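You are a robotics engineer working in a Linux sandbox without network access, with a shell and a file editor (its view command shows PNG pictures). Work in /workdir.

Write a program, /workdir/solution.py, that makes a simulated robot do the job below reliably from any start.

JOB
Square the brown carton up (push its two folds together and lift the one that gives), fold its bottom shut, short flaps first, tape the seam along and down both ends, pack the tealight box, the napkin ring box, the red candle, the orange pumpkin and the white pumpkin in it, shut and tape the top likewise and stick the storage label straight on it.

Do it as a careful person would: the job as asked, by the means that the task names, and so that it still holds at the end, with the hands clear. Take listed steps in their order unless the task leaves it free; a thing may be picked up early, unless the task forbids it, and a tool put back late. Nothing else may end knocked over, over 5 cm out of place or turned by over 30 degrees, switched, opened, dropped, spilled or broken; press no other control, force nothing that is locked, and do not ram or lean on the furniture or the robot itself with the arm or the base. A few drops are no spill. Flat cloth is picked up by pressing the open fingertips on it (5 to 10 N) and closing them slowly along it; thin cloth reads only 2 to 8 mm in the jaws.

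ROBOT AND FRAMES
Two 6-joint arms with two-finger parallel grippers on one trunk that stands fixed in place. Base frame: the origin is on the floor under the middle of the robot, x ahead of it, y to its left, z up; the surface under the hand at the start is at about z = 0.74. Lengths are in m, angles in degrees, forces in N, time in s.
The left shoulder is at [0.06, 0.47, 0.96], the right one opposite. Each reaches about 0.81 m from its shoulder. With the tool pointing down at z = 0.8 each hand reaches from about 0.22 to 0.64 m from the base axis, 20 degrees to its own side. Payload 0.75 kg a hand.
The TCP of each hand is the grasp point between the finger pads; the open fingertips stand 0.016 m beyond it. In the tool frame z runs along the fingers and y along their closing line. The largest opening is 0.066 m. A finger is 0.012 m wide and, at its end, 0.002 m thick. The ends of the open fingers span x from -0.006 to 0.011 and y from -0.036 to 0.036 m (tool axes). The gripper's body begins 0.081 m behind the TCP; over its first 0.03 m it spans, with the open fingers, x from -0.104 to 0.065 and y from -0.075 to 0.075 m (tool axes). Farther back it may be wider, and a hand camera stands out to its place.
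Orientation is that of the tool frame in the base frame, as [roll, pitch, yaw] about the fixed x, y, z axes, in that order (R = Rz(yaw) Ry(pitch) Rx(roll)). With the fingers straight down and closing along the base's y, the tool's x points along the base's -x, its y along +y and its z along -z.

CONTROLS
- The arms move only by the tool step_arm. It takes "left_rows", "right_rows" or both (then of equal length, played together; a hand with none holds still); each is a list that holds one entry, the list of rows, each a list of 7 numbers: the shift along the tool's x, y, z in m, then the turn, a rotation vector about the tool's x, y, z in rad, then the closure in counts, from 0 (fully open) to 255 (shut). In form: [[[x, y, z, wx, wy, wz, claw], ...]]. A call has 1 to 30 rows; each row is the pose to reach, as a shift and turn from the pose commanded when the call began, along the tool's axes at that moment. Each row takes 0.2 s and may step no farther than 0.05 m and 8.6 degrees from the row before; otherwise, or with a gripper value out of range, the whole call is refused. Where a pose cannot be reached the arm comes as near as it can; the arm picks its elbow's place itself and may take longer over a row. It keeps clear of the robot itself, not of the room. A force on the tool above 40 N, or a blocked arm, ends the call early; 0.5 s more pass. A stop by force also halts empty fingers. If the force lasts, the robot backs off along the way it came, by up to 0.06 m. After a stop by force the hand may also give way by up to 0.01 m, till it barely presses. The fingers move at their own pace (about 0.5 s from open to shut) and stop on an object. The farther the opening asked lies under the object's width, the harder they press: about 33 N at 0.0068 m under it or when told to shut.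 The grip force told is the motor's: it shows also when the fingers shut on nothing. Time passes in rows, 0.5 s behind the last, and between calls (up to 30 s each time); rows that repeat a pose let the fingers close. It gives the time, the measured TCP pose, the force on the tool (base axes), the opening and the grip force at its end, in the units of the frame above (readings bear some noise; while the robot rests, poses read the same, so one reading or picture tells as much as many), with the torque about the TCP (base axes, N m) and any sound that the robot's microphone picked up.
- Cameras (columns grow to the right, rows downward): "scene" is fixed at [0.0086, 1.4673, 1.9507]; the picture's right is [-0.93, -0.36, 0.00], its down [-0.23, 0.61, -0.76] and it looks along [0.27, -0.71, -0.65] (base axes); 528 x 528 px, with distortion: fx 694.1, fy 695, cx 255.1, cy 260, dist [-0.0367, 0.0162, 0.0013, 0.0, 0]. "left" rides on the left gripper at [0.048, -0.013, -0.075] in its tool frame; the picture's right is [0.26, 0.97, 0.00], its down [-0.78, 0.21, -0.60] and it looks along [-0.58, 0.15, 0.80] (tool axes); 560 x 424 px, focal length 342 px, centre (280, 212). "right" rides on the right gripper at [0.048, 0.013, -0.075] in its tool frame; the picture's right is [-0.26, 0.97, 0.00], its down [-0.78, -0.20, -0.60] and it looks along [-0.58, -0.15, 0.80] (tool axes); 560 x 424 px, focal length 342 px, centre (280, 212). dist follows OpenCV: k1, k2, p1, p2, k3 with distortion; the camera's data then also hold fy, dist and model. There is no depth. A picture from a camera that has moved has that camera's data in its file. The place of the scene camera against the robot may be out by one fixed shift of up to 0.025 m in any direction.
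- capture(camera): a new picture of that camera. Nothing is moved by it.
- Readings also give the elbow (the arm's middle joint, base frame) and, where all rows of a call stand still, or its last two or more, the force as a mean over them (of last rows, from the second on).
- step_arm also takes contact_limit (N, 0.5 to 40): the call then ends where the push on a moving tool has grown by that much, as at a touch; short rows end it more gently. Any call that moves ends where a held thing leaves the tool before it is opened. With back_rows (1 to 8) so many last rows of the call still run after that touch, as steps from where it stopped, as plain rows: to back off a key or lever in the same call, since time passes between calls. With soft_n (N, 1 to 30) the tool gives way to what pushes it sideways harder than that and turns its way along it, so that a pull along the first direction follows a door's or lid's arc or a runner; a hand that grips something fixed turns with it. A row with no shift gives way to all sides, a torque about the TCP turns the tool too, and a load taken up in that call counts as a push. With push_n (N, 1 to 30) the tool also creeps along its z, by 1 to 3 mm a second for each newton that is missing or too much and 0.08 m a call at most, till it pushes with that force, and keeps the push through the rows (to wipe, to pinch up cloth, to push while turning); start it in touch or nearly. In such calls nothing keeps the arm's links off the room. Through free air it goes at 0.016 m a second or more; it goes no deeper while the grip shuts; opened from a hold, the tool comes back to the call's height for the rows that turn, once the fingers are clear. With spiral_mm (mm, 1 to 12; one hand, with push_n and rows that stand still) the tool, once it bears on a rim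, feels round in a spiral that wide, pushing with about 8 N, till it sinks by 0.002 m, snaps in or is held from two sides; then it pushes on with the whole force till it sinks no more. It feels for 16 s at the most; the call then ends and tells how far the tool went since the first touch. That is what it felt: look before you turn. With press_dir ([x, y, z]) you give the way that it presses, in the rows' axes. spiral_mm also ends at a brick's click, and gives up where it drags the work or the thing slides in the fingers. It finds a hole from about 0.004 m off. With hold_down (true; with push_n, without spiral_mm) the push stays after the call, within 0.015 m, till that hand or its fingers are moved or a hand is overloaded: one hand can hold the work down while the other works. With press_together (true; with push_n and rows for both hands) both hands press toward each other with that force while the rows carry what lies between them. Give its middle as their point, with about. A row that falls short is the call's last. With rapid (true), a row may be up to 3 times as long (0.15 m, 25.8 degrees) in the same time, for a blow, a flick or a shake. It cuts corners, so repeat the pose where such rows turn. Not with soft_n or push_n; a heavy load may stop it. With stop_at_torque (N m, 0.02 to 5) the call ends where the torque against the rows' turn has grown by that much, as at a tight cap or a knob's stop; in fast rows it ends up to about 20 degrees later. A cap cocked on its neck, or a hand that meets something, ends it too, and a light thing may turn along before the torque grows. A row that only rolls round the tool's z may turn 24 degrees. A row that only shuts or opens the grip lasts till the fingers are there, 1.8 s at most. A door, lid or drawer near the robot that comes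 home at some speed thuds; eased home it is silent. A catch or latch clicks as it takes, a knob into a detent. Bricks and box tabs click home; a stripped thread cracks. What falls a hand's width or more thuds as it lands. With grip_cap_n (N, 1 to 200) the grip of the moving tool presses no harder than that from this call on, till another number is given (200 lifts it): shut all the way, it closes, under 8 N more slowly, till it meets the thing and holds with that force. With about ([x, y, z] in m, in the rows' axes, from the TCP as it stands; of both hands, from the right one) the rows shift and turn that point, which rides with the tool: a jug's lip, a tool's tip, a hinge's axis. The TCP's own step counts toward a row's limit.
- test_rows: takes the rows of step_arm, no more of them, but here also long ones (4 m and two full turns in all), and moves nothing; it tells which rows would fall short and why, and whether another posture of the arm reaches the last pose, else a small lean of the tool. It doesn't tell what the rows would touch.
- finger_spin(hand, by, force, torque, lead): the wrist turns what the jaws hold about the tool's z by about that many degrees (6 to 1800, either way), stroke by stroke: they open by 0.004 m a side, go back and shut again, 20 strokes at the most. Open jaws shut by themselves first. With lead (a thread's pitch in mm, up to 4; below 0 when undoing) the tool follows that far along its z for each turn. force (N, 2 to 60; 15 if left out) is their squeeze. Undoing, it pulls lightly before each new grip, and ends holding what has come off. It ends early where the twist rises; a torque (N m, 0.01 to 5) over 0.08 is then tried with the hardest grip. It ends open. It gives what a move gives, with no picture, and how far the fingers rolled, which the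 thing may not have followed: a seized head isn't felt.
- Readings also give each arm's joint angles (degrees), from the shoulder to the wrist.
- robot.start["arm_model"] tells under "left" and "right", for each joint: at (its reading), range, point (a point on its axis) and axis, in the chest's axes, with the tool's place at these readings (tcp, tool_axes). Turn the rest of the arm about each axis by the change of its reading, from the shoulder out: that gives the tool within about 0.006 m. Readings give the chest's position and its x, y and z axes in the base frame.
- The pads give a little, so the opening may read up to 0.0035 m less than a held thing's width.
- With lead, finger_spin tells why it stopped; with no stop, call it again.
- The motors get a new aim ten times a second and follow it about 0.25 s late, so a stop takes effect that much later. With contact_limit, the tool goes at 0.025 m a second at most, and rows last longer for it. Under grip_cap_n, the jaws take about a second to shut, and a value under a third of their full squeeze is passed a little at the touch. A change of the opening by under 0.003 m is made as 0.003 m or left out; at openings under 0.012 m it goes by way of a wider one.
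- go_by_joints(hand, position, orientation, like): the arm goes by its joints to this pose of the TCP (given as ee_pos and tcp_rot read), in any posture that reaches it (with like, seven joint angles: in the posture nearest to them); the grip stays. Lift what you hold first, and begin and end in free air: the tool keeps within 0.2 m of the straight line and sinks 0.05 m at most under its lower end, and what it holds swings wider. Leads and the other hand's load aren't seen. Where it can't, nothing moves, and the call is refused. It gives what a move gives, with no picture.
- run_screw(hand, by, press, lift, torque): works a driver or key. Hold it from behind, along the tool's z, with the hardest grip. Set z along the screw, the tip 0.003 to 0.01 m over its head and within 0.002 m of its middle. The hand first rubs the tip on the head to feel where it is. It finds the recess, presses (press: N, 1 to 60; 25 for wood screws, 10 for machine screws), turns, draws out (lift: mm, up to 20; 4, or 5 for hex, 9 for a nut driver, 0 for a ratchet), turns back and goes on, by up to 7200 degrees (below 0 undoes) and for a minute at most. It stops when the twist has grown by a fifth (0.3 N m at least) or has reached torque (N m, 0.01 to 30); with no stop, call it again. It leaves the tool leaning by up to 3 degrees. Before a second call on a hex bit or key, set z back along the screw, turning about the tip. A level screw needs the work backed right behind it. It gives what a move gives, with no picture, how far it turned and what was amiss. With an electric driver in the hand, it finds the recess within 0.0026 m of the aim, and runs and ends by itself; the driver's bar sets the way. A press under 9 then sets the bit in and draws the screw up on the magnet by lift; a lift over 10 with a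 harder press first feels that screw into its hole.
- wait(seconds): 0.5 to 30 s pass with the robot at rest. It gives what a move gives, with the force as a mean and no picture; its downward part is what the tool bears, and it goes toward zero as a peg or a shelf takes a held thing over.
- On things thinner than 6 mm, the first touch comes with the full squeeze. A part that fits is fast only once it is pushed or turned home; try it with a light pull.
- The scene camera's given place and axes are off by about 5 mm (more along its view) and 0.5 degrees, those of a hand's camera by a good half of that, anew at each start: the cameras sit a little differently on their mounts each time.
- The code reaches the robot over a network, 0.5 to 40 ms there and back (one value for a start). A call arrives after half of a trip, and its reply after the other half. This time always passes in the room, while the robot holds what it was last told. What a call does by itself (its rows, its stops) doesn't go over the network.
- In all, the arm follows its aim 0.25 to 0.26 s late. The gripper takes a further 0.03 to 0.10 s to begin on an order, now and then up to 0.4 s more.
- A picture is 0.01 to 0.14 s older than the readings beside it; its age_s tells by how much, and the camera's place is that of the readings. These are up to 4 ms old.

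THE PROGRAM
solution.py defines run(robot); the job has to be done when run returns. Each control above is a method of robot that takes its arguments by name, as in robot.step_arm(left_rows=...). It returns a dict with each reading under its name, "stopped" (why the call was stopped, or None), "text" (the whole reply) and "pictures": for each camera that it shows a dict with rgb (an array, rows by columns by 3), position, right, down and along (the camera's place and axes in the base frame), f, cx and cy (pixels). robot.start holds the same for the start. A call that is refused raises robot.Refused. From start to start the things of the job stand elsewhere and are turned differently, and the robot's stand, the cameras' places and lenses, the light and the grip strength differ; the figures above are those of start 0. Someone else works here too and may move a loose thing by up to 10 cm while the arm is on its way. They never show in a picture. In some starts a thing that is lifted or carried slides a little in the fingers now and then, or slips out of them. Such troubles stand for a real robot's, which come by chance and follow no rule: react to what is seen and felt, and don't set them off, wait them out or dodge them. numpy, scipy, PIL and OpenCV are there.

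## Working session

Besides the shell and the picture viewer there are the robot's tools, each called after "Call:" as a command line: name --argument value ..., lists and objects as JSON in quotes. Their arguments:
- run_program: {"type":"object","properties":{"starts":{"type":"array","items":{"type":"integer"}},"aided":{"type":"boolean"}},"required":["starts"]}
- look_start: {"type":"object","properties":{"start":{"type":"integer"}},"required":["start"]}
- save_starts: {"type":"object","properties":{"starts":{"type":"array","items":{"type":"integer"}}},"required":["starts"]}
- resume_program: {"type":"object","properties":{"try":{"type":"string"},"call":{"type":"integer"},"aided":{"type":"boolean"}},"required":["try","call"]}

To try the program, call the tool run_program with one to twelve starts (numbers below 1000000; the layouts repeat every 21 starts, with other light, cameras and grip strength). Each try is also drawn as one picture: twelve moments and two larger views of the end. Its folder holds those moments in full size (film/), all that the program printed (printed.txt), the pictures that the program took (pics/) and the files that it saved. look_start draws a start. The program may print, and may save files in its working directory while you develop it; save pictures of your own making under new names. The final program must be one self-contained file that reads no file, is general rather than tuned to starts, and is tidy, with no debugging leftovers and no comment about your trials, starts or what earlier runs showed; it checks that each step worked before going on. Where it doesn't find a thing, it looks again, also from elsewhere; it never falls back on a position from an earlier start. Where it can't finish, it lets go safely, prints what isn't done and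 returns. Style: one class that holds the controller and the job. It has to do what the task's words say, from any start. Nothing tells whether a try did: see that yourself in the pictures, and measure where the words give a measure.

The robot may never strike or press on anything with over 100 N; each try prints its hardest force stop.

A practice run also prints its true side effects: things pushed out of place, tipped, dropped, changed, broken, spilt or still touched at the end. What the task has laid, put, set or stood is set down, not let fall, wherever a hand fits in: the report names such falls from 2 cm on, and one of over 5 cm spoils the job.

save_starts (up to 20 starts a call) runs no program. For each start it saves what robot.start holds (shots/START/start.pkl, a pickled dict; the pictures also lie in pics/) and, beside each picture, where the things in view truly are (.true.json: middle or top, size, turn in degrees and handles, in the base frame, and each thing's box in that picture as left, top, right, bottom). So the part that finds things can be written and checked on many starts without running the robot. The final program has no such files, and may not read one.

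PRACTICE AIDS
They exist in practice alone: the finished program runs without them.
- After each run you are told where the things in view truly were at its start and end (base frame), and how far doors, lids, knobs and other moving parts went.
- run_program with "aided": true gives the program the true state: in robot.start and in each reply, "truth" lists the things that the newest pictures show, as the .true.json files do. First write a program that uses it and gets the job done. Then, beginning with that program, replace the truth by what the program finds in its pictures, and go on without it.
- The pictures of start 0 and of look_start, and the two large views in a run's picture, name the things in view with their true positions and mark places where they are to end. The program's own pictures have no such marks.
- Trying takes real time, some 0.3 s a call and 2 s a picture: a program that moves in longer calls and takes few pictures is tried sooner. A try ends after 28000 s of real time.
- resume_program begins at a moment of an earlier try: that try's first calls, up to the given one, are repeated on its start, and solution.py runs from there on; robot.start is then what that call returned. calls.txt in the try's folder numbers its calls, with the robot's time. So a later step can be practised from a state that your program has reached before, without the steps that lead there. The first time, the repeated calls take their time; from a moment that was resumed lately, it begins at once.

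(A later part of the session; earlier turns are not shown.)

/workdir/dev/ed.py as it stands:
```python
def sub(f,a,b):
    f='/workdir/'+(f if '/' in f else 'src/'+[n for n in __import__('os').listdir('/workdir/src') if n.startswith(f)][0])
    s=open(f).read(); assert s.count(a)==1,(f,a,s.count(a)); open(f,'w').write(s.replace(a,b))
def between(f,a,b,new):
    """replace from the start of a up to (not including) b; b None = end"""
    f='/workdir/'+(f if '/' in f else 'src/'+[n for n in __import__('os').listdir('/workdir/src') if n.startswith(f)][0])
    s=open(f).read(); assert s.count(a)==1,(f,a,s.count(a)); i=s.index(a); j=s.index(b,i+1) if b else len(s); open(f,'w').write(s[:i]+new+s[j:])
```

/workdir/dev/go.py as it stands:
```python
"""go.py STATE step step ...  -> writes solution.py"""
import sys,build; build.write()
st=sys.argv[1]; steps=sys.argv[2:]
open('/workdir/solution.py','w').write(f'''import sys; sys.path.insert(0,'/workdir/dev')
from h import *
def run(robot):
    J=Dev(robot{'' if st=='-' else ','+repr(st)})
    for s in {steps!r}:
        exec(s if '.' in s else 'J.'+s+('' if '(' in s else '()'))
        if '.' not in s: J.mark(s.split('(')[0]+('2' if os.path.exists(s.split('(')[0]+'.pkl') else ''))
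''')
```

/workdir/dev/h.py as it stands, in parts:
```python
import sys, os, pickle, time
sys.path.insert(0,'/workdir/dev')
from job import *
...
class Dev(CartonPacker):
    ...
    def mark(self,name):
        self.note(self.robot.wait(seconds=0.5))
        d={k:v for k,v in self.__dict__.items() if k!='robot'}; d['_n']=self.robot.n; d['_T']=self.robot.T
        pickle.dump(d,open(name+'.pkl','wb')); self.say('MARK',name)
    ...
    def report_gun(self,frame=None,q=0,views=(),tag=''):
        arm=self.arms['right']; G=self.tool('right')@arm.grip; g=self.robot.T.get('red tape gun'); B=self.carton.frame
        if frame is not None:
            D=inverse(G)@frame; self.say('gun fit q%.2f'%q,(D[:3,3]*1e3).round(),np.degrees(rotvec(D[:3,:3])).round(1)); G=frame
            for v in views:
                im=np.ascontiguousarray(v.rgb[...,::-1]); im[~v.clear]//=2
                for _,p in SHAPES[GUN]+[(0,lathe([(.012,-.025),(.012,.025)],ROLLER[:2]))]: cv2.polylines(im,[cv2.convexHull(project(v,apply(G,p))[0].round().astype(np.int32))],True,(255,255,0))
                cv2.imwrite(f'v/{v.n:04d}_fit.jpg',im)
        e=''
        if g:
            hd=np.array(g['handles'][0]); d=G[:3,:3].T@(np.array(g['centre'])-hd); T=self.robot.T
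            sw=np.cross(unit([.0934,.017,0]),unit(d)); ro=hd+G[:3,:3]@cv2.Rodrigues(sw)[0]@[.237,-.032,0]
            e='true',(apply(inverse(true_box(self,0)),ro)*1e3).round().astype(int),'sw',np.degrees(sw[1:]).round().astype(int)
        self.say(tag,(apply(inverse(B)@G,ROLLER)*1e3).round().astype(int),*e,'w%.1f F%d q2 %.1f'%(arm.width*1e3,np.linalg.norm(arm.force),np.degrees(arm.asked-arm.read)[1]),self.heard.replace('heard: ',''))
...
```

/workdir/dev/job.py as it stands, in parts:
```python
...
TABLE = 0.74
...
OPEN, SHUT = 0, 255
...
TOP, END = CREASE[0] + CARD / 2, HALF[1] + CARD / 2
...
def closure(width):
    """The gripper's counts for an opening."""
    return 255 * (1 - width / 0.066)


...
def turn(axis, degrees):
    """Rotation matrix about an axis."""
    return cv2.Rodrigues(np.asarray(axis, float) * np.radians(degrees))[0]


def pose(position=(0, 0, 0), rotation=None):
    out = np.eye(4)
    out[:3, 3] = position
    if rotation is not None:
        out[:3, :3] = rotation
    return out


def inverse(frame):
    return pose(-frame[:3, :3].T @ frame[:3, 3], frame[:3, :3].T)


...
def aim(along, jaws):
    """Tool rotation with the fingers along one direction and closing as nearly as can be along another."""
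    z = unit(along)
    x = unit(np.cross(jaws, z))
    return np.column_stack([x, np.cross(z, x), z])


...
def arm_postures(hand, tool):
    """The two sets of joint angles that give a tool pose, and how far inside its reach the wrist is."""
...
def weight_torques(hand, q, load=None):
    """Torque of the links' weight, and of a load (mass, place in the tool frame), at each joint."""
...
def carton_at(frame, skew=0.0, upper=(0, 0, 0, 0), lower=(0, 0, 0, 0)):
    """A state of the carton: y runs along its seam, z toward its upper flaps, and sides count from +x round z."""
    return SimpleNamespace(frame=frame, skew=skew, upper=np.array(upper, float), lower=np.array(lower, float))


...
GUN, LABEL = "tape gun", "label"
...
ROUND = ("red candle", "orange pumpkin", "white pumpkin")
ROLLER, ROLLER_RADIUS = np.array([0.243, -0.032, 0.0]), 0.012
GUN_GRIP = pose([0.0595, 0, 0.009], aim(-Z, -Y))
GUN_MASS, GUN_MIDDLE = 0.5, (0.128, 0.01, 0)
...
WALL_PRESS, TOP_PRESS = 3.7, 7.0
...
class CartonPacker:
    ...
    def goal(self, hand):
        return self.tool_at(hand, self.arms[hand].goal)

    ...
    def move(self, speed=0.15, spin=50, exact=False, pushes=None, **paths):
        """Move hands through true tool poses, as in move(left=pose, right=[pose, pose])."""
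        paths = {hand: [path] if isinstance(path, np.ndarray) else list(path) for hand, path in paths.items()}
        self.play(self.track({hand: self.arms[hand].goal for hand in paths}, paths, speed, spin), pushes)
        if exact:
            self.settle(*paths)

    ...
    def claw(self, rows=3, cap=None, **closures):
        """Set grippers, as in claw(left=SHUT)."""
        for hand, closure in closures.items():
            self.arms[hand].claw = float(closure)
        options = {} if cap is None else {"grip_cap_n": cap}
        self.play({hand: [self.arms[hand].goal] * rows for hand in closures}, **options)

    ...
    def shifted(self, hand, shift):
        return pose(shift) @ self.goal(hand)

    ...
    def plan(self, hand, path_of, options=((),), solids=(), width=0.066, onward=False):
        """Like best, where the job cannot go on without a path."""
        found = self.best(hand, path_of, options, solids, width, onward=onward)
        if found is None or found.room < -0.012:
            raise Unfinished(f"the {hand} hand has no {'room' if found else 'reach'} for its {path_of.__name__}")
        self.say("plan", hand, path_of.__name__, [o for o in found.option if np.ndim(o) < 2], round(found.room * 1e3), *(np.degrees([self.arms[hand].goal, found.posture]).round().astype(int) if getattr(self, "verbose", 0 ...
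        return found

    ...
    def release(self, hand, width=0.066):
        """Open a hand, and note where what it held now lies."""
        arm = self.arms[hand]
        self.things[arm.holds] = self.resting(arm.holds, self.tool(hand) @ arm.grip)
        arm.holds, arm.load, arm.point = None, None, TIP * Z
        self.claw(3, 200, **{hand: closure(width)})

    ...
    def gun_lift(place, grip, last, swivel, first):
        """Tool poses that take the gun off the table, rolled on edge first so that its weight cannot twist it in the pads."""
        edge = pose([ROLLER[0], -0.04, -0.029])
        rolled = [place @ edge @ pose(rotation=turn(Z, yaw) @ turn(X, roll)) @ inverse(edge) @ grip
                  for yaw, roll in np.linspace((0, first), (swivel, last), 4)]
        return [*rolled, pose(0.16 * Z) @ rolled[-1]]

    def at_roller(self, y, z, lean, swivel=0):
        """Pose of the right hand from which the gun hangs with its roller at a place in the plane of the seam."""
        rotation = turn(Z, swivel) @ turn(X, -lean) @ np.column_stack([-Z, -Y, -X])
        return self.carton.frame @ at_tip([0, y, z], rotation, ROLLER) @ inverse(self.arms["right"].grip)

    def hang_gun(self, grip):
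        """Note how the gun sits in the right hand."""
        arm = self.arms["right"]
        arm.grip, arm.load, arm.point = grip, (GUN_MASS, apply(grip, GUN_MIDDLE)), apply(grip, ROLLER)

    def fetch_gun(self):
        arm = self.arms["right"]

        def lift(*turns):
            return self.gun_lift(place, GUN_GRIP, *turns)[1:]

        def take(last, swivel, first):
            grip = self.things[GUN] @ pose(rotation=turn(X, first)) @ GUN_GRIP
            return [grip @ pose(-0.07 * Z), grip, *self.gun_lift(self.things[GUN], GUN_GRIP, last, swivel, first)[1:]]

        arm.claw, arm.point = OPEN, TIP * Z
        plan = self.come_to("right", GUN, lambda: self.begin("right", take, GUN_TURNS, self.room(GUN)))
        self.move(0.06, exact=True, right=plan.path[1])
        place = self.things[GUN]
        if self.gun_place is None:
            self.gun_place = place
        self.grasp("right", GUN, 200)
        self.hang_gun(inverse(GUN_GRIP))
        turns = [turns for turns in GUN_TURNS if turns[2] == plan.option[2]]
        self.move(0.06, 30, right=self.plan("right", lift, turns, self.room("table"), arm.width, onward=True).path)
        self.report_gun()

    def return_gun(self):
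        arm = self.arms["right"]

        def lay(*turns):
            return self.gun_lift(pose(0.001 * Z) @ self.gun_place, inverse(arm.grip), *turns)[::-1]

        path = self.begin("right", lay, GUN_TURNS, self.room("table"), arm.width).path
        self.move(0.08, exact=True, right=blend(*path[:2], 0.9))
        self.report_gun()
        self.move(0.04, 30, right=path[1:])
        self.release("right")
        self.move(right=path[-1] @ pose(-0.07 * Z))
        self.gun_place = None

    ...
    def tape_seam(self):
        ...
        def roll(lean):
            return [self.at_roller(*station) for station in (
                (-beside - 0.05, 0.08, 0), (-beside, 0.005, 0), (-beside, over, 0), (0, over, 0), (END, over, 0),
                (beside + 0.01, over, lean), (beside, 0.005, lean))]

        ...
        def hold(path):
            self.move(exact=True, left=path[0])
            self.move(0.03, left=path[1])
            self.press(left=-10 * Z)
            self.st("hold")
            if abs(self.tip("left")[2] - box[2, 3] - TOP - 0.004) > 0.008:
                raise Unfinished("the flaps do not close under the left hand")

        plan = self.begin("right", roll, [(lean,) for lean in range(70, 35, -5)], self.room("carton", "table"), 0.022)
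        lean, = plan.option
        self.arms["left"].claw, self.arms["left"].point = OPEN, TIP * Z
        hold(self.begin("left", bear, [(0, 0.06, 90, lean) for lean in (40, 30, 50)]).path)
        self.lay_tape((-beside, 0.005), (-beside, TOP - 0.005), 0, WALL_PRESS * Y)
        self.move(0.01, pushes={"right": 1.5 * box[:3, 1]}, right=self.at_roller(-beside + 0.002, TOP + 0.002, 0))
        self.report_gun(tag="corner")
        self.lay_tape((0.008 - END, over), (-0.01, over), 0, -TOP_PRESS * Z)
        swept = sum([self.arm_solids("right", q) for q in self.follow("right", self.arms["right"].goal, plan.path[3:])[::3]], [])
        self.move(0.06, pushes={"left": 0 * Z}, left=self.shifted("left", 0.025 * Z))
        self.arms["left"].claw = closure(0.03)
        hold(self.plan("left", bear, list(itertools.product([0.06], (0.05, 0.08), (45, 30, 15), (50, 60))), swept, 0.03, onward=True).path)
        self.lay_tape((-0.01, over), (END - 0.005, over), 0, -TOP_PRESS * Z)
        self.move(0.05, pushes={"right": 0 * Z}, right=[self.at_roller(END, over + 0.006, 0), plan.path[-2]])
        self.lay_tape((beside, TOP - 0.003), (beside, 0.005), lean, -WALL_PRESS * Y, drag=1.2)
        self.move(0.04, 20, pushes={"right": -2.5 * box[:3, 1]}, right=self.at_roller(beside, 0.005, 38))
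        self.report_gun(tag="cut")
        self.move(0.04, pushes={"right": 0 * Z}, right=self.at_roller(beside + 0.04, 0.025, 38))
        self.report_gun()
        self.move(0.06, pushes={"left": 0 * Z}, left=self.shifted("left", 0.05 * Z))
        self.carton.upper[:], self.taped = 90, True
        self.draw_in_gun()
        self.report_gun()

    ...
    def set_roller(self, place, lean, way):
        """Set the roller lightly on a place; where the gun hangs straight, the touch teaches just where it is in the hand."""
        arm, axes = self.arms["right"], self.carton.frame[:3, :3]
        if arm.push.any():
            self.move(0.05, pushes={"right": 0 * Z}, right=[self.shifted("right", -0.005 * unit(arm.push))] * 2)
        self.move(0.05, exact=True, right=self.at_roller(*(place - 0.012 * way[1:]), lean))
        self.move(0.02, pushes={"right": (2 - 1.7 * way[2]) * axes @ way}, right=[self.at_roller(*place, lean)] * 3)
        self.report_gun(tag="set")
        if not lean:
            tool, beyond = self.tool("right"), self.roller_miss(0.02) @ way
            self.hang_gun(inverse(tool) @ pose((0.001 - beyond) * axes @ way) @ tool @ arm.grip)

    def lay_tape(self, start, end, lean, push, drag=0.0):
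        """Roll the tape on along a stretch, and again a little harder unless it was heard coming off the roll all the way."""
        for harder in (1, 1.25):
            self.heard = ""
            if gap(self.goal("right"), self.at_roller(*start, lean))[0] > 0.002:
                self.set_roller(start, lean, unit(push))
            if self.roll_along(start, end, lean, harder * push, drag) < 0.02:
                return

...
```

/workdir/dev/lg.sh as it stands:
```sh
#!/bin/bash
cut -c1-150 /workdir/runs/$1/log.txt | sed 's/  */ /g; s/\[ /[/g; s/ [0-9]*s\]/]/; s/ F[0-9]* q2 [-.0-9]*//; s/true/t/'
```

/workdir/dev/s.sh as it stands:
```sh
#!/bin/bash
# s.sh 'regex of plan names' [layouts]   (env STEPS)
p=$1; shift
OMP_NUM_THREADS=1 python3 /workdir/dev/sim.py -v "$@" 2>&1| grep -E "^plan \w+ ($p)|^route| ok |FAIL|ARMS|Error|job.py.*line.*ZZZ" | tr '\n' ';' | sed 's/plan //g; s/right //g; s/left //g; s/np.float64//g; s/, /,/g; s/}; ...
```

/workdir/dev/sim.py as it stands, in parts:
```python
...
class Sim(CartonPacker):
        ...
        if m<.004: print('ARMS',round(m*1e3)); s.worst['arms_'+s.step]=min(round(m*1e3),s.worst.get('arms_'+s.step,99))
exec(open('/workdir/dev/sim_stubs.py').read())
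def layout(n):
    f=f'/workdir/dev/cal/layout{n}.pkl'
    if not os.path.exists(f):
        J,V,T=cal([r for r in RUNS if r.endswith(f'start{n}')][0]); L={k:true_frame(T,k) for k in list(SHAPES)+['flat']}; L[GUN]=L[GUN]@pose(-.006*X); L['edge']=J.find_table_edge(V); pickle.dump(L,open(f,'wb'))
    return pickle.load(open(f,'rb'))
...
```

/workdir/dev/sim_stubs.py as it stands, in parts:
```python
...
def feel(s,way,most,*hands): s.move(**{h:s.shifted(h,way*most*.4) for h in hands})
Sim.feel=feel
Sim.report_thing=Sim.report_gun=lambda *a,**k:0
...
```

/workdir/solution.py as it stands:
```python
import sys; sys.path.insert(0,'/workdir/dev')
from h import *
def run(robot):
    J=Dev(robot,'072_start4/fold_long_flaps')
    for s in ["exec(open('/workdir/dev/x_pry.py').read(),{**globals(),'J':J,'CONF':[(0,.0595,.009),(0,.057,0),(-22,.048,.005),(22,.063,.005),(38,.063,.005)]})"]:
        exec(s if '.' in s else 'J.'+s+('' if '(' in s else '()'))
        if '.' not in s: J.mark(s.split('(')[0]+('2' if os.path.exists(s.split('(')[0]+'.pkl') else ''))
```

```bash
cd /workdir
cat > /tmp/e.py <<'EOF'
import sys; sys.path.insert(0,'/workdir/dev')
from ed import *
sub('10','GUN_GRIP = pose([0.0595, 0, 0.009], aim(-Z, -Y))','GUN_GRIP = pose([0.071, 0, 0.0075], turn(Y, -20) @ aim(-Z, -Y))')
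sub('10','np.array([0.243, -0.032, 0.0])','np.array([0.2405, -0.035, 0.0])')
sub('dev/h.py','@[.237,-.032,0]','@[.2345,-.035,0]')
sub('50','''            return [grip @ pose(-0.07 * Z), grip, *self.gun_lift(self.things[GUN], GUN_GRIP, last, swivel, first)[1:]]''','''            short, beyond = (pose(far * self.things[GUN][:3, 0]) @ grip for far in (-0.011, 0.007))
            return [short @ pose(-0.07 * Z), short, beyond, *self.gun_lift(self.things[GUN], GUN_GRIP, last, swivel, first)[1:]]''')
sub('50','''        place = self.things[GUN]
''','''        self.claw(3, 200, right=closure(0.027))
        self.move(0.03, right=plan.path[2])
        place = self.things[GUN]
''')
sub('50','''    def fetch_gun(self):
''','''    def fetch_gun(self):
        """Take the gun by its handle, with a finger slid up against the roll so that the roll backs the grip."""
''')
sub('50','''        self.release("right")
        self.move(right=path[-1] @ pose(-0.07 * Z))''','''        self.release("right", 0.03)
        self.move(0.05, right=self.shifted("right", -0.008 * self.gun_place[:3, 0]))
        arm.claw = OPEN
        self.move(right=self.goal("right") @ pose(-0.07 * Z))''')
sub('50','''(-beside - 0.05, 0.08, 0), (-beside, 0.005, 0), (-beside, over, 0), (0, over, 0), (END, over, 0),
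                (beside + 0.01, over, lean), (beside, 0.005, lean))]''','''(-beside - 0.05, 0.08, 0), (-beside, 0.005, -15), (-beside, over, 0), (0, over, 0), (0.112, over, 0), (0.112, over, lean),
                (beside + 0.008, over + 0.003, lean), (beside, 0.005, lean))]''')
between('50','        self.lay_tape((-beside, 0.005)','        swept =','''        self.lay_tape((-beside, 0.005), (-beside, TOP - 0.005), -15, WALL_PRESS * Y)
        self.move(0.01, pushes={"right": 1.5 * box[:3, 1]}, right=self.at_roller(-beside + 0.002, TOP + 0.002, -15))
        self.report_gun(tag="corner")
        self.lay_tape((-0.114, over), (-0.01, over), 0, -TOP_PRESS * Z)
''')
between('50','        self.lay_tape((-0.01, over)','        self.move(0.04, 20,','''        self.lay_tape((-0.01, over), (0.112, over), 0, -TOP_PRESS * Z)
        self.mark("top")
        self.move(0.05, 30, pushes={"right": -3 * Z}, right=plan.path[-3])
        self.report_gun(tag="leant")
        self.move(0.03, pushes={"right": 0 * Z}, right=plan.path[-2])
        self.report_gun(tag="out")
        self.lay_tape((beside, TOP - 0.003), (beside, 0.005), lean, -WALL_PRESS * Y, drag=0.5)
''')
sub('50','harder * push, drag) < 0.02:','harder * push, drag) < 0.032:')
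sub('50','        if not lean:\n','        if lean <= 0:\n')
sub('dev/sim_stubs.py','Sim.feel=feel','Sim.feel=feel; Sim.mark=lambda *a:0')
EOF
python3 /tmp/e.py && export STEPS='clear_way;square_up;stand_up;fold_short_flaps;fold_long_flaps;seal'; time dev/s.sh 'take|lift|roll|lay '
```

```text
take [60,0,9] 14;lift [68,0,9] 26;roll [45] 50;lay [68,0,9] 26;5 ok t=374 calls=205 cpu=18 {'wp': '0.39,-0.03,38','twist': 0.42}
take [60,0,9] 14;lift [68,0,9] 3;roll [40] 50;0 FAIL seal: the hand cannot reach [0.252 0.186 1.064] t=316 calls=186 cpu=14 {'wp': '0.40,-0.02,35','lift': 3,'twist': 0.4}
take [60,0,5] 14;lift [68,0,5] 26;roll [45] 50;lay [68,0,7] 26;2 ok t=402 calls=211 cpu=16 {'wp': '0.41,-0.03,38','twist': 0.76}
take [60,0,11] 14;lift [68,-15,11] 18;roll [45] 50;lay [68,-15,11] 18;4 ok t=353 calls=194 cpu=20 {'wp': '0.38,-0.03,35','twist': 0.42}
take [60,0,11] 14;lift [68,0,11] 32;roll [45] 50;lay [68,0,11] 31;7 ok t=369 calls=205 cpu=19 {'wp': '0.39,-0.03,35','twist': 0.42}
take [60,0,7] 14;lift [68,0,7] 21;roll [60] 50;lay [68,0,5] 21;8 ok t=372 calls=205 cpu=19 {'slide': -1,'wp': '0.35,-0.06,35','twist': 0.42}
take [60,0,11] 14;lift [68,-15,11] 18;roll [45] 50;lay [68,-15,11] 18;9 ok t=356 calls=196 cpu=16 {'wp': '0.39,-0.03,35','twist': 0.4}
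take [60,0,9] 14;lift [68,-30,9] 20;roll [45] 50;lay [68,-30,9] 20;13 ok t=353 calls=194 cpu=16 {'wp': '0.38,-0.03,35','twist': 0.42}
route 454 3 [0.0069 0.05   0.05   0.05   0.05   0.05  ];take [60,-15,11] 13;lift [68,-15,11] 36;16 FAIL seal: the hand has no reach for its roll t=241 calls=110 cpu=34 {'wp': '0.34,0.04,44'}
take [60,0,11] 14;lift [68,0,11] 50;roll [45] 50;lay [68,0,11] 50;18 ok t=361 calls=198 cpu=24 {'wp': '0.36,-0.05,32','twist': 0.43}
take [60,0,11] 14;lift [68,0,11] 26;roll [45] 50;lay [68,0,11] 26;20 ok t=353 calls=195 cpu=22 {'wp': '0.39,-0.03,35','twist': 0.43}
real	2m0.336s
user	3m36.865s
sys	0m0.187s
```

```bash
cd /workdir/dev && cat > /tmp/p.py <<'EOF'
import sys; sys.path.insert(0,'/workdir/dev')
from sim import *
import job
J=Sim(layout(4)); a=J.arms['right']; a.holds=GUN; J.hang_gun(inverse(GUN_GRIP))
over,beside=TOP+.012,END+.012
for zc in (.141,.06):
  for psi in (35,45):
    J.carton=carton_at(pose([.38,-.03,TABLE+zc],turn(Z,psi))); print(zc,psi)
    for st in ((-beside-.05,.08,0),(-beside,.005,-15),(-beside,over,-15),(-.114,over,0),(0,over,0),(.112,over,0),(.112,over,60),(beside+.008,over,60),(beside,.005,60)):
        qs,sp=arm_postures('right',J.at_roller(*st)); print('  ',np.round(st,2),*[np.degrees(q).round().astype(int)[k:] for q,k in zip(qs,(0,3))],round(sp*1e3),weight_torques('right',qs[0],a.load)[1].round(1))
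EOF
python3 /tmp/p.py
```

```text
0.141 35
   [-0.19  0.08  0.  ] [ 27  -6 108  45  11 -47] [-135  -11  133] 205 7.3
   [ -0.14   0.   -15.  ] [  25    1  119  126   18 -116] [-54 -18  64] 250 7.5
   [ -0.14   0.07 -15.  ] [ 25  -4 112  82  14 -71] [-98 -14 109] 219 7.3
   [-0.11  0.07  0.  ] [ 40  -6 110 -41   7  42] [ 139   -7 -138] 212 7.2
   [0.   0.07 0.  ] [ 59   0 104 -72  24  79] [ 108  -24 -101] 188 7.8
   [0.11 0.07 0.  ] [ 73  10  90 -71  38  82] [109 -38 -98] 138 9.0
   [ 0.11  0.07 60.  ] [ 91  53  36 -79  74  25] [ 101  -74 -155] 15 12.1
   [ 0.14  0.07 60.  ] [ 93  66  11 -77  78  13] [ 103  -78 -167] -11 12.5
   [ 0.14  0.   60.  ] [ 93  63  28 -80  75  27] [ 100  -75 -153] 7 12.6
0.141 45
   [-0.19  0.08  0.  ] [ 23   3  98  64  23 -70] [-116  -23  110] 167 8.3
   [ -0.14   0.   -15.  ] [ 22   9 109 102  27 -98] [-78 -27  82] 206 8.5
   [ -0.14   0.07 -15.  ] [ 22   5 101  79  27 -72] [-101  -27  108] 178 8.3
   [-0.11  0.07  0.  ] [ 34   0 104  57  12 -60] [-123  -12  120] 189 7.9
   [0.   0.07 0.  ] [ 53  -1 105 -51  10  54] [ 129  -10 -126] 191 7.8
   [0.11 0.07 0.  ] [ 70   5  97 -69  25  77] [ 111  -25 -103] 163 8.5
   [ 0.11  0.07 60.  ] [ 93  36  68 -85  64  39] [  95  -64 -141] 72 11.0
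   [ 0.14  0.07 60.  ] [ 96  41  57 -83  67  34] [  97  -67 -146] 48 11.5
   [ 0.14  0.   60.  ] [ 95  44  66 -88  66  46] [  92  -66 -134] 67 11.4
0.06 35
   [-0.19  0.08  0.  ] [  27    0  119  138   11 -141] [-42 -11  39] 247 7.5
   [ -0.14   0.   -15.  ] [  25   11  125  150   30 -143] [-30 -30  37] 275 7.9
   [ -0.14   0.07 -15.  ] [  25    3  121  133   20 -124] [-47 -20  56] 257 7.6
   [-0.11  0.07  0.  ] [  40    0  120 -155   11  158] [ 25 -11 -22] 253 7.5
   [0.   0.07 0.  ] [  59    5  114 -107   24  117] [ 73 -24 -63] 226 8.0
   [0.11 0.07 0.  ] [ 73  15 100 -90  36 105] [ 90 -36 -75] 172 9.2
   [ 0.11  0.07 60.  ] [ 91  55  47 -83  72  38] [  97  -72 -142] 28 12.2
   [ 0.14  0.07 60.  ] [ 93  69  20 -80  76  25] [ 100  -76 -155] 2 12.7
   [ 0.14  0.   60.  ] [ 93  68  34 -83  73  38] [  97  -73 -142] 11 12.6
0.06 45
   [-0.19  0.08  0.  ] [  23    8  108  102   21 -111] [-78 -21  69] 205 8.5
   [ -0.14   0.   -15.  ] [  22   18  114  125   33 -124] [-55 -33  56] 228 8.9
   [ -0.14   0.07 -15.  ] [  22   11  110  107   28 -104] [-73 -28  76] 211 8.6
   [-0.11  0.07  0.  ] [  34    5  114  131   13 -135] [-49 -13  45] 228 8.1
   [0.   0.07 0.  ] [  53    5  114 -139   12  142] [ 41 -12 -38] 230 8.1
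   [0.11 0.07 0.  ] [  70   10  107 -102   24  112] [ 78 -24 -68] 199 8.7
   [ 0.11  0.07 60.  ] [ 93  41  73 -91  64  51] [  89  -64 -129] 87 11.1
   [ 0.14  0.07 60.  ] [ 96  46  64 -88  66  47] [  92  -66 -133] 63 11.6
   [ 0.14  0.   60.  ] [ 95  51  68 -92  66  56] [  88  -66 -124] 72 11.6
```

```bash
cd /workdir && cat > /tmp/e.py <<'EOF'
import sys; sys.path.insert(0,'/workdir/dev')
from ed import *
sub('10','GUN_GRIP = pose([0.071, 0, 0.0075], turn(Y, -20) @ aim(-Z, -Y))','GUN_GRIP = pose([0.0655, 0, 0.012], aim(-Z, -Y))')
sub('50','range(70, 35, -5)','range(80, 35, -5)')
EOF
python3 /tmp/e.py && cd dev && python3 go.py 072_start4/fold_long_flaps tape_seam return_gun
```

```text
(no output)
```

Call:
resume_program --try "072_start4" --call 167 --aided true

```text
start 4: the program ran to its end; ended at 519 s after 135 calls; force stops 0; side effects: none; picture: runs/076_start4/film.png
truly, at the start (base frame, m): brown carton middle [0.326, 0.064, 0.742], turned -86.0 degrees; tealight box middle [0.476, 0.435, 0.758], turned 132.0 degrees; brown carton inside top [0.277, 0.06, 0.828], turned -86.0 degrees; napkin ring box middle [0.307, 0.352, 0.76], turned 16.0 degrees; red candle middle [0.655, 0.123, 0.761], turned 97.0 degrees; orange pumpkin middle [0.438, 0.31, 0.762], turned 76.0 degrees; white pumpkin middle [0.571, 0.2, 0.762], turned 41.0 degrees; storage label middle [0.646, -0.39, 0.815], turned -91.0 degrees; brown carton back wall middle [0.34, -0.105, 0.752], turned to 178.0 degrees (shut 90.0, open 0.0); brown carton back top flap middle [0.438, -0.097, 0.752], turned to 0.0 degrees (shut 90.0, open 0.0); brown carton back bottom flap middle [0.241, -0.113, 0.752], turned to 0.0 degrees (shut 90.0, open 0.0); brown carton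 left wall middle [0.324, 0.099, 0.749], turned to 2.0 degrees (shut 90.0, open 0.0); brown carton front top flap middle [0.425, 0.072, 0.742], turned to 0.0 degrees (shut 90.0, open 0.0); brown carton front bottom flap middle [0.228, 0.057, 0.742], turned to 0.0 degrees (shut 90.0, open 0.0); brown carton left top flap middle [0.418, 0.107, 0.749], turned to 0.0 degrees (shut 90.0, open 0.0); brown carton left bottom flap middle [0.229, 0.092, 0.749], turned to 0.0 degrees (shut 90.0, open 0.0)
truly, at the end (base frame, m): brown carton middle [0.326, -0.109, 0.881], turned -50.0 degrees; tealight box middle [0.476, 0.435, 0.758], turned 132.0 degrees; napkin ring box middle [0.307, 0.352, 0.76], turned 16.0 degrees; red candle middle [0.655, 0.123, 0.761], turned 97.0 degrees; orange pumpkin middle [0.438, 0.31, 0.762], turned 76.0 degrees; white pumpkin middle [0.571, 0.2, 0.762], turned 41.0 degrees; storage label middle [0.646, -0.39, 0.815], turned -91.0 degrees; red tape gun middle [0.401, -0.356, 0.769], turned 12.0 degrees; brown carton right wall middle [0.473, -0.149, 0.881], turned to 87.8 degrees (shut 90.0, open 0.0); brown carton right top flap middle [0.473, -0.15, 0.787], turned to 0.0 degrees (shut 90.0, open 0.0); brown carton front top flap middle [0.327, -0.109, 0.783], turned to 0.8 degrees (shut 90.0, open 0.0); brown carton right bottom flap middle [0.446, -0.115, 0.933], turned to 90.0 degrees (shut 90.0, open 0.0); brown carton front bottom flap middle [0.359, -0.082, 0.937], turned to 90.2 degrees (shut 90.0, open 0.0); label feeder middle [0.672, -0.39, 0.777], turned -91.0 degrees; brown carton back bottom flap middle [0.43, -0.03, 0.937], turned to 90.3 degrees (shut 90.0, open 0.0); brown carton left bottom flap middle [0.343, 0.003, 0.933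], turned to 90.0 degrees (shut 90.0, open 0.0)
truly, parts that move: brown carton back wall turns from 90 (shut) to 0 (open) degrees: 178 at the start, 92.2 to 178 on the way, 92.2 at the end; brown carton back top flap turns from 90 (shut) to 0 (open) degrees: 0 at the start, 0 to 1.1 on the way, 1 at the end; brown carton back bottom flap turns from 90 (shut) to 0 (open) degrees: 0 at the start, 0 to 90.3 on the way, 90.3 at the end; brown carton left wall turns from 90 (shut) to 0 (open) degrees: 2 at the start, 2 to 87.8 on the way, 87.8 at the end; brown carton front top flap turns from 90 (shut) to 0 (open) degrees: 0 at the start, 0 to 1.6 on the way, 0.8 at the end; brown carton front bottom flap turns from 90 (shut) to 0 (open) degrees: 0 at the start, 0 to 90.3 on the way, 90.2 at the end; brown carton left top flap turns from 90 (shut) to 0 (open) degrees: 0 at the start, 0 to 0 on the way, -0 at the end; brown carton left bottom flap turns from 90 (shut) to 0 (open) degrees: 0 at the start, 0 to 90 on the way, 90 at the end
resumed 167 301.9 301.9
```

```bash
cd /workdir && dev/lg.sh 076_start4 | grep -v "see tape" | grep -vE "^\[[0-9]+\] [0-9.]+ \[[-0-9]+ [-0-9]+ (6[5-9]|7.)\]"
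```

```text
[170] plan right take [60, 0, 3] 19
[176] grasp tape gun 0.0221 20.7
[176] plan right lift [68, -15, 3] 19
[177] [-80 -402 34] t [-70 -383 31] sw [5 0] w21.9 
[185] gun fit q0.53 [-3. 3. 2.] [1.9 4.3 -1.2]
[185] [19 -188 182] t [22 -188 183] sw [1 1] w21.9 
[191] carton q0.56 err [-1. -1. 0.] y0.2 skew -2.7 [53. 89. 55. 90.]
[191] bbf=51.7 fbf=53.2 lbf=88.9 rbf=88.9 rw=87.8 C(307 -78 881 y-54 t90)
[191] plan right roll [80] 23
[192] plan left bear [0, 0.06, 90, 40] 50
[197] hold rw=87.7 C(306 -76 883 y-54 t90) |l e1,1,1 F-6.5,10.5,22 w65.1 |r e2,-1,-4 F0.2,0.1,-0 w21.9
[199] set [-1 -130 4] t [1 -135 1] sw [1 1] w21.9 
[200] 0.0 [-1 -128 4] t [2 -136 -3] sw [1 4] w22.4 
[201] 0.1 [-2 -124 9] t [0 -135 0] sw [0 5] w22.7 
[202] 0.3 [-1 -123 15] t [-1 -136 5] sw [0 6] w22.7 
[203] 0.5 [0 -123 23] t [-1 -134 14] sw [0 6] w22.7 
[204] 0.5 [-1 -123 28] t [-1 -136 18] sw [0 6] w22.7 
[205] 0.6 [0 -122 36] t [0 -136 25] sw [0 6] w22.7 
[206] 0.5 [0 -122 42] t [0 -136 31] sw [-1 6] w22.7 
[207] 0.5 [0 -122 46] t [1 -134 37] sw [0 6] w22.7 
[208] 0.5 [0 -122 53] t [-1 -135 43] sw [-1 6] w22.7 
[208] rips [0. 48.]
[213] set [0 -133 6] t [-1 -134 1] sw [0 2] w21.9 
[214] 0.0 [-1 -123 6] t [-6 -135 -6] sw [-2 7] w22.7 
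[215] 0.0 [-3 -119 11] t [-6 -135 -3] sw [-1 8] w23.2 
[216] 0.0 [-3 -118 17] t [-5 -137 3] sw [-1 9] w23.2 
[217] 0.0 [-2 -118 23] t [-4 -134 9] sw [-1 8] w23.2 
[218] 0.0 [-1 -117 29] t [-5 -135 14] sw [-2 9] w23.2 
[219] 0.0 [-2 -117 35] t [-4 -136 21] sw [-1 9] w23.2 
[220] 0.0 [-3 -117 42] t [-5 -136 27] sw [-1 9] w23.2 
[221] 0.0 [-3 -117 46] t [-5 -136 32] sw [-1 9] w23.2 
[222] 0.1 [-2 -117 53] t [-4 -135 39] sw [-2 9] w23.2 
[222] rips [0. 48.]
[223] corner [-1 -123 59] t [-5 -135 47] sw [-2 7] w22.7 
[227] set [4 -115 78] t [-2 -114 70] sw [-2 1] w21.9 rip
[245] rips [-2. 0. 17. 37. 61. 78. 103. 104.]
[246] plan left bear [0.06, 0.05, 45, 60] 17
[251] hold lw=87.8 C(305 -75 881 y-54 t90) |l e-1,-2,2 F2.4,-2.9,16 w30.0 |r e0,1,-1 F10.9,12.6,-8 w21.9
[272] rips [0. 18. 36. 54. 74. 99. 114. 122.]
[273] MARK top
[274] leant [1 104 65] t [7 105 68] sw [2 5] w22.4 rip
[275] out [-2 134 75] t [5 137 69] sw [3 2] w21.9 rip
[277] !! step_arm None ['heard: snap, rip']
[277] set [-2 133 50] t [4 137 42] sw [2 1] w21.9 snap, rip
[278] 0.5 [-3 132 48] t [5 136 41] sw [2 1] w21.9 snap, rip
[279] 0.0 [-3 132 42] t [4 136 32] sw [2 0] w21.9 rip
[280] 0.0 [-3 132 40] t [5 136 30] sw [2 0] w21.9 
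[281] 0.0 [-1 132 33] t [5 136 25] sw [2 1] w21.9 
[282] 0.0 [-2 131 27] t [4 136 16] sw [2 0] w21.9 
[283] 0.0 [-1 131 19] t [4 136 9] sw [2 0] w22.1 rip
[284] 0.0 [-1 131 13] t [5 136 2] sw [2 0] w22.1 
[285] 0.0 [-1 131 10] t [5 137 -1] sw [2 0] w22.1 
[286] 0.0 [-1 131 5] t [5 136 -4] sw [2 0] w22.1 
[286] rips [0. 7. 13. 36. 50.]
[287] cut [3 118 5] t [13 148 -14] sw [1 -9] w23.8 
[288] [-1 176 18] t [5 209 1] sw [1 -10] w23.8 
[290] tuck 89.9323 60.7496 29.9774 64 11.024
[291] !! step_arm None ['heard: snap']
[292] [-347 -402 166] t [-342 -364 138] sw [0 -10] w23.8 snap
[293] MARK tape_seam
[293] plan right lay [68, -15, 5] 19
[297] [-77 -400 -103] t [-111 -358 -126] sw [1 -6] w23.0 snap
[302] MARK return_gun
```

```bash
cd /workdir
cat > dev/x_t2.py <<'EOF'
over, beside = TOP + ROLLER_RADIUS, END + ROLLER_RADIUS
arm=J.arms['right']; A=J.carton.frame[:3,:3]
J.hang_gun(arm.grip@pose(-.003*Y))
J.heard=''
J.move(.05,30,pushes={'right':0*Z},right=[J.at_roller(.114,over+.008,0)]*2); J.report_gun(tag='up')
J.move(.05,30,right=[J.at_roller(beside+.012,over+.008,20),J.at_roller(beside+.012,over,60)]); J.report_gun(tag='out')
def tap(z,L,clear,rows,F):
    J.heard=''; J.move(.05,30,pushes={'right':0*Z},right=[J.at_roller(beside+clear,z,L)]*2); J.report_gun(tag='  off')
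    J.move(clear/rows/.199,pushes={'right':-F*A[:,1]},right=J.at_roller(beside,z,L)); J.report_gun(tag=f'{L} {clear} {rows} {F}')
    J.move(.1,pushes={'right':0*Z},right=[J.at_roller(beside+clear,z,L)])
for z,p in zip((.052,.033,.014,.033,.052,.033,.014,.033),((60,.012,3,3.7),(60,.012,1,3.7),(60,.025,1,3.7),(60,.012,1,2),(60,.012,1,5),(70,.012,3,3.7),(70,.012,1,3.7),(70,.025,1,3.7))): tap(z,*p)
EOF
cd dev && python3 go.py 076_start4/top "exec(open('/workdir/dev/x_t2.py').read(),{**globals(),'J':J})"; grep -c . ../runs/076_start4/calls.txt; tail -2 ../runs/076_start4/calls.txt | cut -c1-100
```

```text
302
301 518.0 s step_arm
302 519.0 s wait
```

Call:
resume_program --try "076_start4" --call 273 --aided true

```text
start 4: the program ran to its end; ended at 480 s after 26 calls; force stops 0; side effects: decor carton back bottom is still touched; tape gun is still touched; decor carton front bottom is still touched; picture: runs/077_start4/film.png
truly, at the start (base frame, m): brown carton middle [0.326, 0.064, 0.742], turned -86.0 degrees; tealight box middle [0.476, 0.435, 0.758], turned 132.0 degrees; brown carton inside top [0.277, 0.06, 0.828], turned -86.0 degrees; napkin ring box middle [0.307, 0.352, 0.76], turned 16.0 degrees; red candle middle [0.655, 0.123, 0.761], turned 97.0 degrees; orange pumpkin middle [0.438, 0.31, 0.762], turned 76.0 degrees; white pumpkin middle [0.571, 0.2, 0.762], turned 41.0 degrees; storage label middle [0.646, -0.39, 0.815], turned -91.0 degrees; brown carton back wall middle [0.34, -0.105, 0.752], turned to 178.0 degrees (shut 90.0, open 0.0); brown carton back top flap middle [0.438, -0.097, 0.752], turned to 0.0 degrees (shut 90.0, open 0.0); brown carton back bottom flap middle [0.241, -0.113, 0.752], turned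 to 0.0 degrees (shut 90.0, open 0.0); brown carton left wall middle [0.324, 0.099, 0.749], turned to 2.0 degrees (shut 90.0, open 0.0); brown carton front top flap middle [0.425, 0.072, 0.742], turned to 0.0 degrees (shut 90.0, open 0.0); brown carton front bottom flap middle [0.228, 0.057, 0.742], turned to 0.0 degrees (shut 90.0, open 0.0); brown carton left top flap middle [0.418, 0.107, 0.749], turned to 0.0 degrees (shut 90.0, open 0.0); brown carton left bottom flap middle [0.229, 0.092, 0.749], turned to 0.0 degrees (shut 90.0, open 0.0)
truly, at the end (base frame, m): brown carton middle [0.287, 0.092, 0.881], turned -77.0 degrees; tealight box middle [0.476, 0.435, 0.758], turned 132.0 degrees; brown carton inside top [0.371, 0.112, 0.931], turned -77.0 degrees; napkin ring box middle [0.307, 0.352, 0.76], turned 16.0 degrees; red candle middle [0.655, 0.123, 0.761], turned 97.0 degrees; orange pumpkin middle [0.438, 0.31, 0.762], turned 76.0 degrees; white pumpkin middle [0.571, 0.2, 0.762], turned 41.0 degrees; storage label middle [0.646, -0.39, 0.815], turned -91.0 degrees; brown carton right bottom flap middle [0.39, 0.035, 0.933], turned to 90.0 degrees (shut 90.0, open 0.0); brown carton back bottom flap middle [0.414, 0.12, 0.937], turned to 90.3 degrees (shut 90.0, open 0.0); red tape gun middle [0.198, 0.174, 0.997], turned -85.0 degrees; brown carton front bottom flap middle [0.325, 0.101, 0.956], turned to 64.4 degrees (shut 90.0, open 0.0); brown carton right wall middle [0.4, -0.008, 0.881], turned to 89.3 degrees (shut 90.0, open 0.0); brown carton back wall middle [0.456, 0.13, 0.881], turned to 90.7 degrees (shut 90.0, open 0.0); brown carton left bottom flap middle [0.353, 0.187, 0.933], turned to 90.0 degrees (shut 90.0, open 0.0); brown carton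 back top flap middle [0.453, 0.129, 0.783], turned to 4.5 degrees (shut 90.0, open 0.0)
truly, parts that move: brown carton back wall turns from 90 (shut) to 0 (open) degrees: 178 at the start, 90 to 178 on the way, 90.7 at the end; brown carton back top flap turns from 90 (shut) to 0 (open) degrees: 0 at the start, 0 to 4.5 on the way, 4.5 at the end; brown carton back bottom flap turns from 90 (shut) to 0 (open) degrees: 0 at the start, 0 to 90.3 on the way, 90.3 at the end; brown carton left wall turns from 90 (shut) to 0 (open) degrees: 2 at the start, 2 to 90 on the way, 89.3 at the end; brown carton front top flap turns from 90 (shut) to 0 (open) degrees: 0 at the start, 0 to 1.6 on the way, 1.6 at the end; brown carton front bottom flap turns from 90 (shut) to 0 (open) degrees: 0 at the start, 0 to 90.3 on the way, 64.4 at the end; brown carton left top flap turns from 90 (shut) to 0 (open) degrees: 0 at the start, 0 to 0 on the way, -0 at the end; brown carton left bottom flap turns from 90 (shut) to 0 (open) degrees: 0 at the start, 0 to 90 on the way, 90 at the end
resumed 273 448.5 449.4
```

```bash
cd /workdir && dev/lg.sh 077_start4
```

```text
[274] up [-2 117 79] t [-54 67 66] sw [-17 1] w22.4 
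[275] out [-2 149 67] t [-51 86 60] sw [-17 3] w21.9 
[276] off [-3 149 49] t [-51 86 42] sw [-17 3] w21.9 
[277] 60 0.012 3 3.7 [5 109 52] t [-57 55 45] sw [-20 2] w21.9 
[279] off [-1 149 30] t [-56 90 22] sw [-20 2] w21.9 
[280] 60 0.012 1 3.7 [8 107 33] t [-120 -59 26] sw [-23 2] w22.1 
[282] off [-1 162 11] t [-148 -16 2] sw [-23 2] w21.9 
[283] 60 0.025 1 3.7 [8 109 13] t [-132 -54 7] sw [-26 2] w22.1 
[285] off [0 148 28] t [-152 -26 21] sw [-26 1] w21.9 
[286] 60 0.012 1 2 [5 118 30] t [-137 -48 24] sw [-26 2] w21.9 
[288] off [-2 150 48] t [-155 -25 42] sw [-26 2] w21.9 
[289] 60 0.012 1 5 [15 87 55] t [-118 -67 49] sw [-26 2] w21.9 
[291] off [-1 150 29] t [-153 -28 22] sw [-26 2] w21.9 
[292] 70 0.012 3 3.7 [9 105 31] t [-129 -61 26] sw [-26 2] w21.9 
[294] off [-2 149 9] t [-153 -30 3] sw [-26 2] w21.9 
[295] 70 0.012 1 3.7 [7 109 13] t [-135 -58 8] sw [-26 2] w21.9 
[297] off [-2 160 28] t [-161 -19 20] sw [-26 1] w21.9 
[298] 70 0.025 1 3.7 [12 99 32] t [-131 -61 28] sw [-27 2] w21.9 
```

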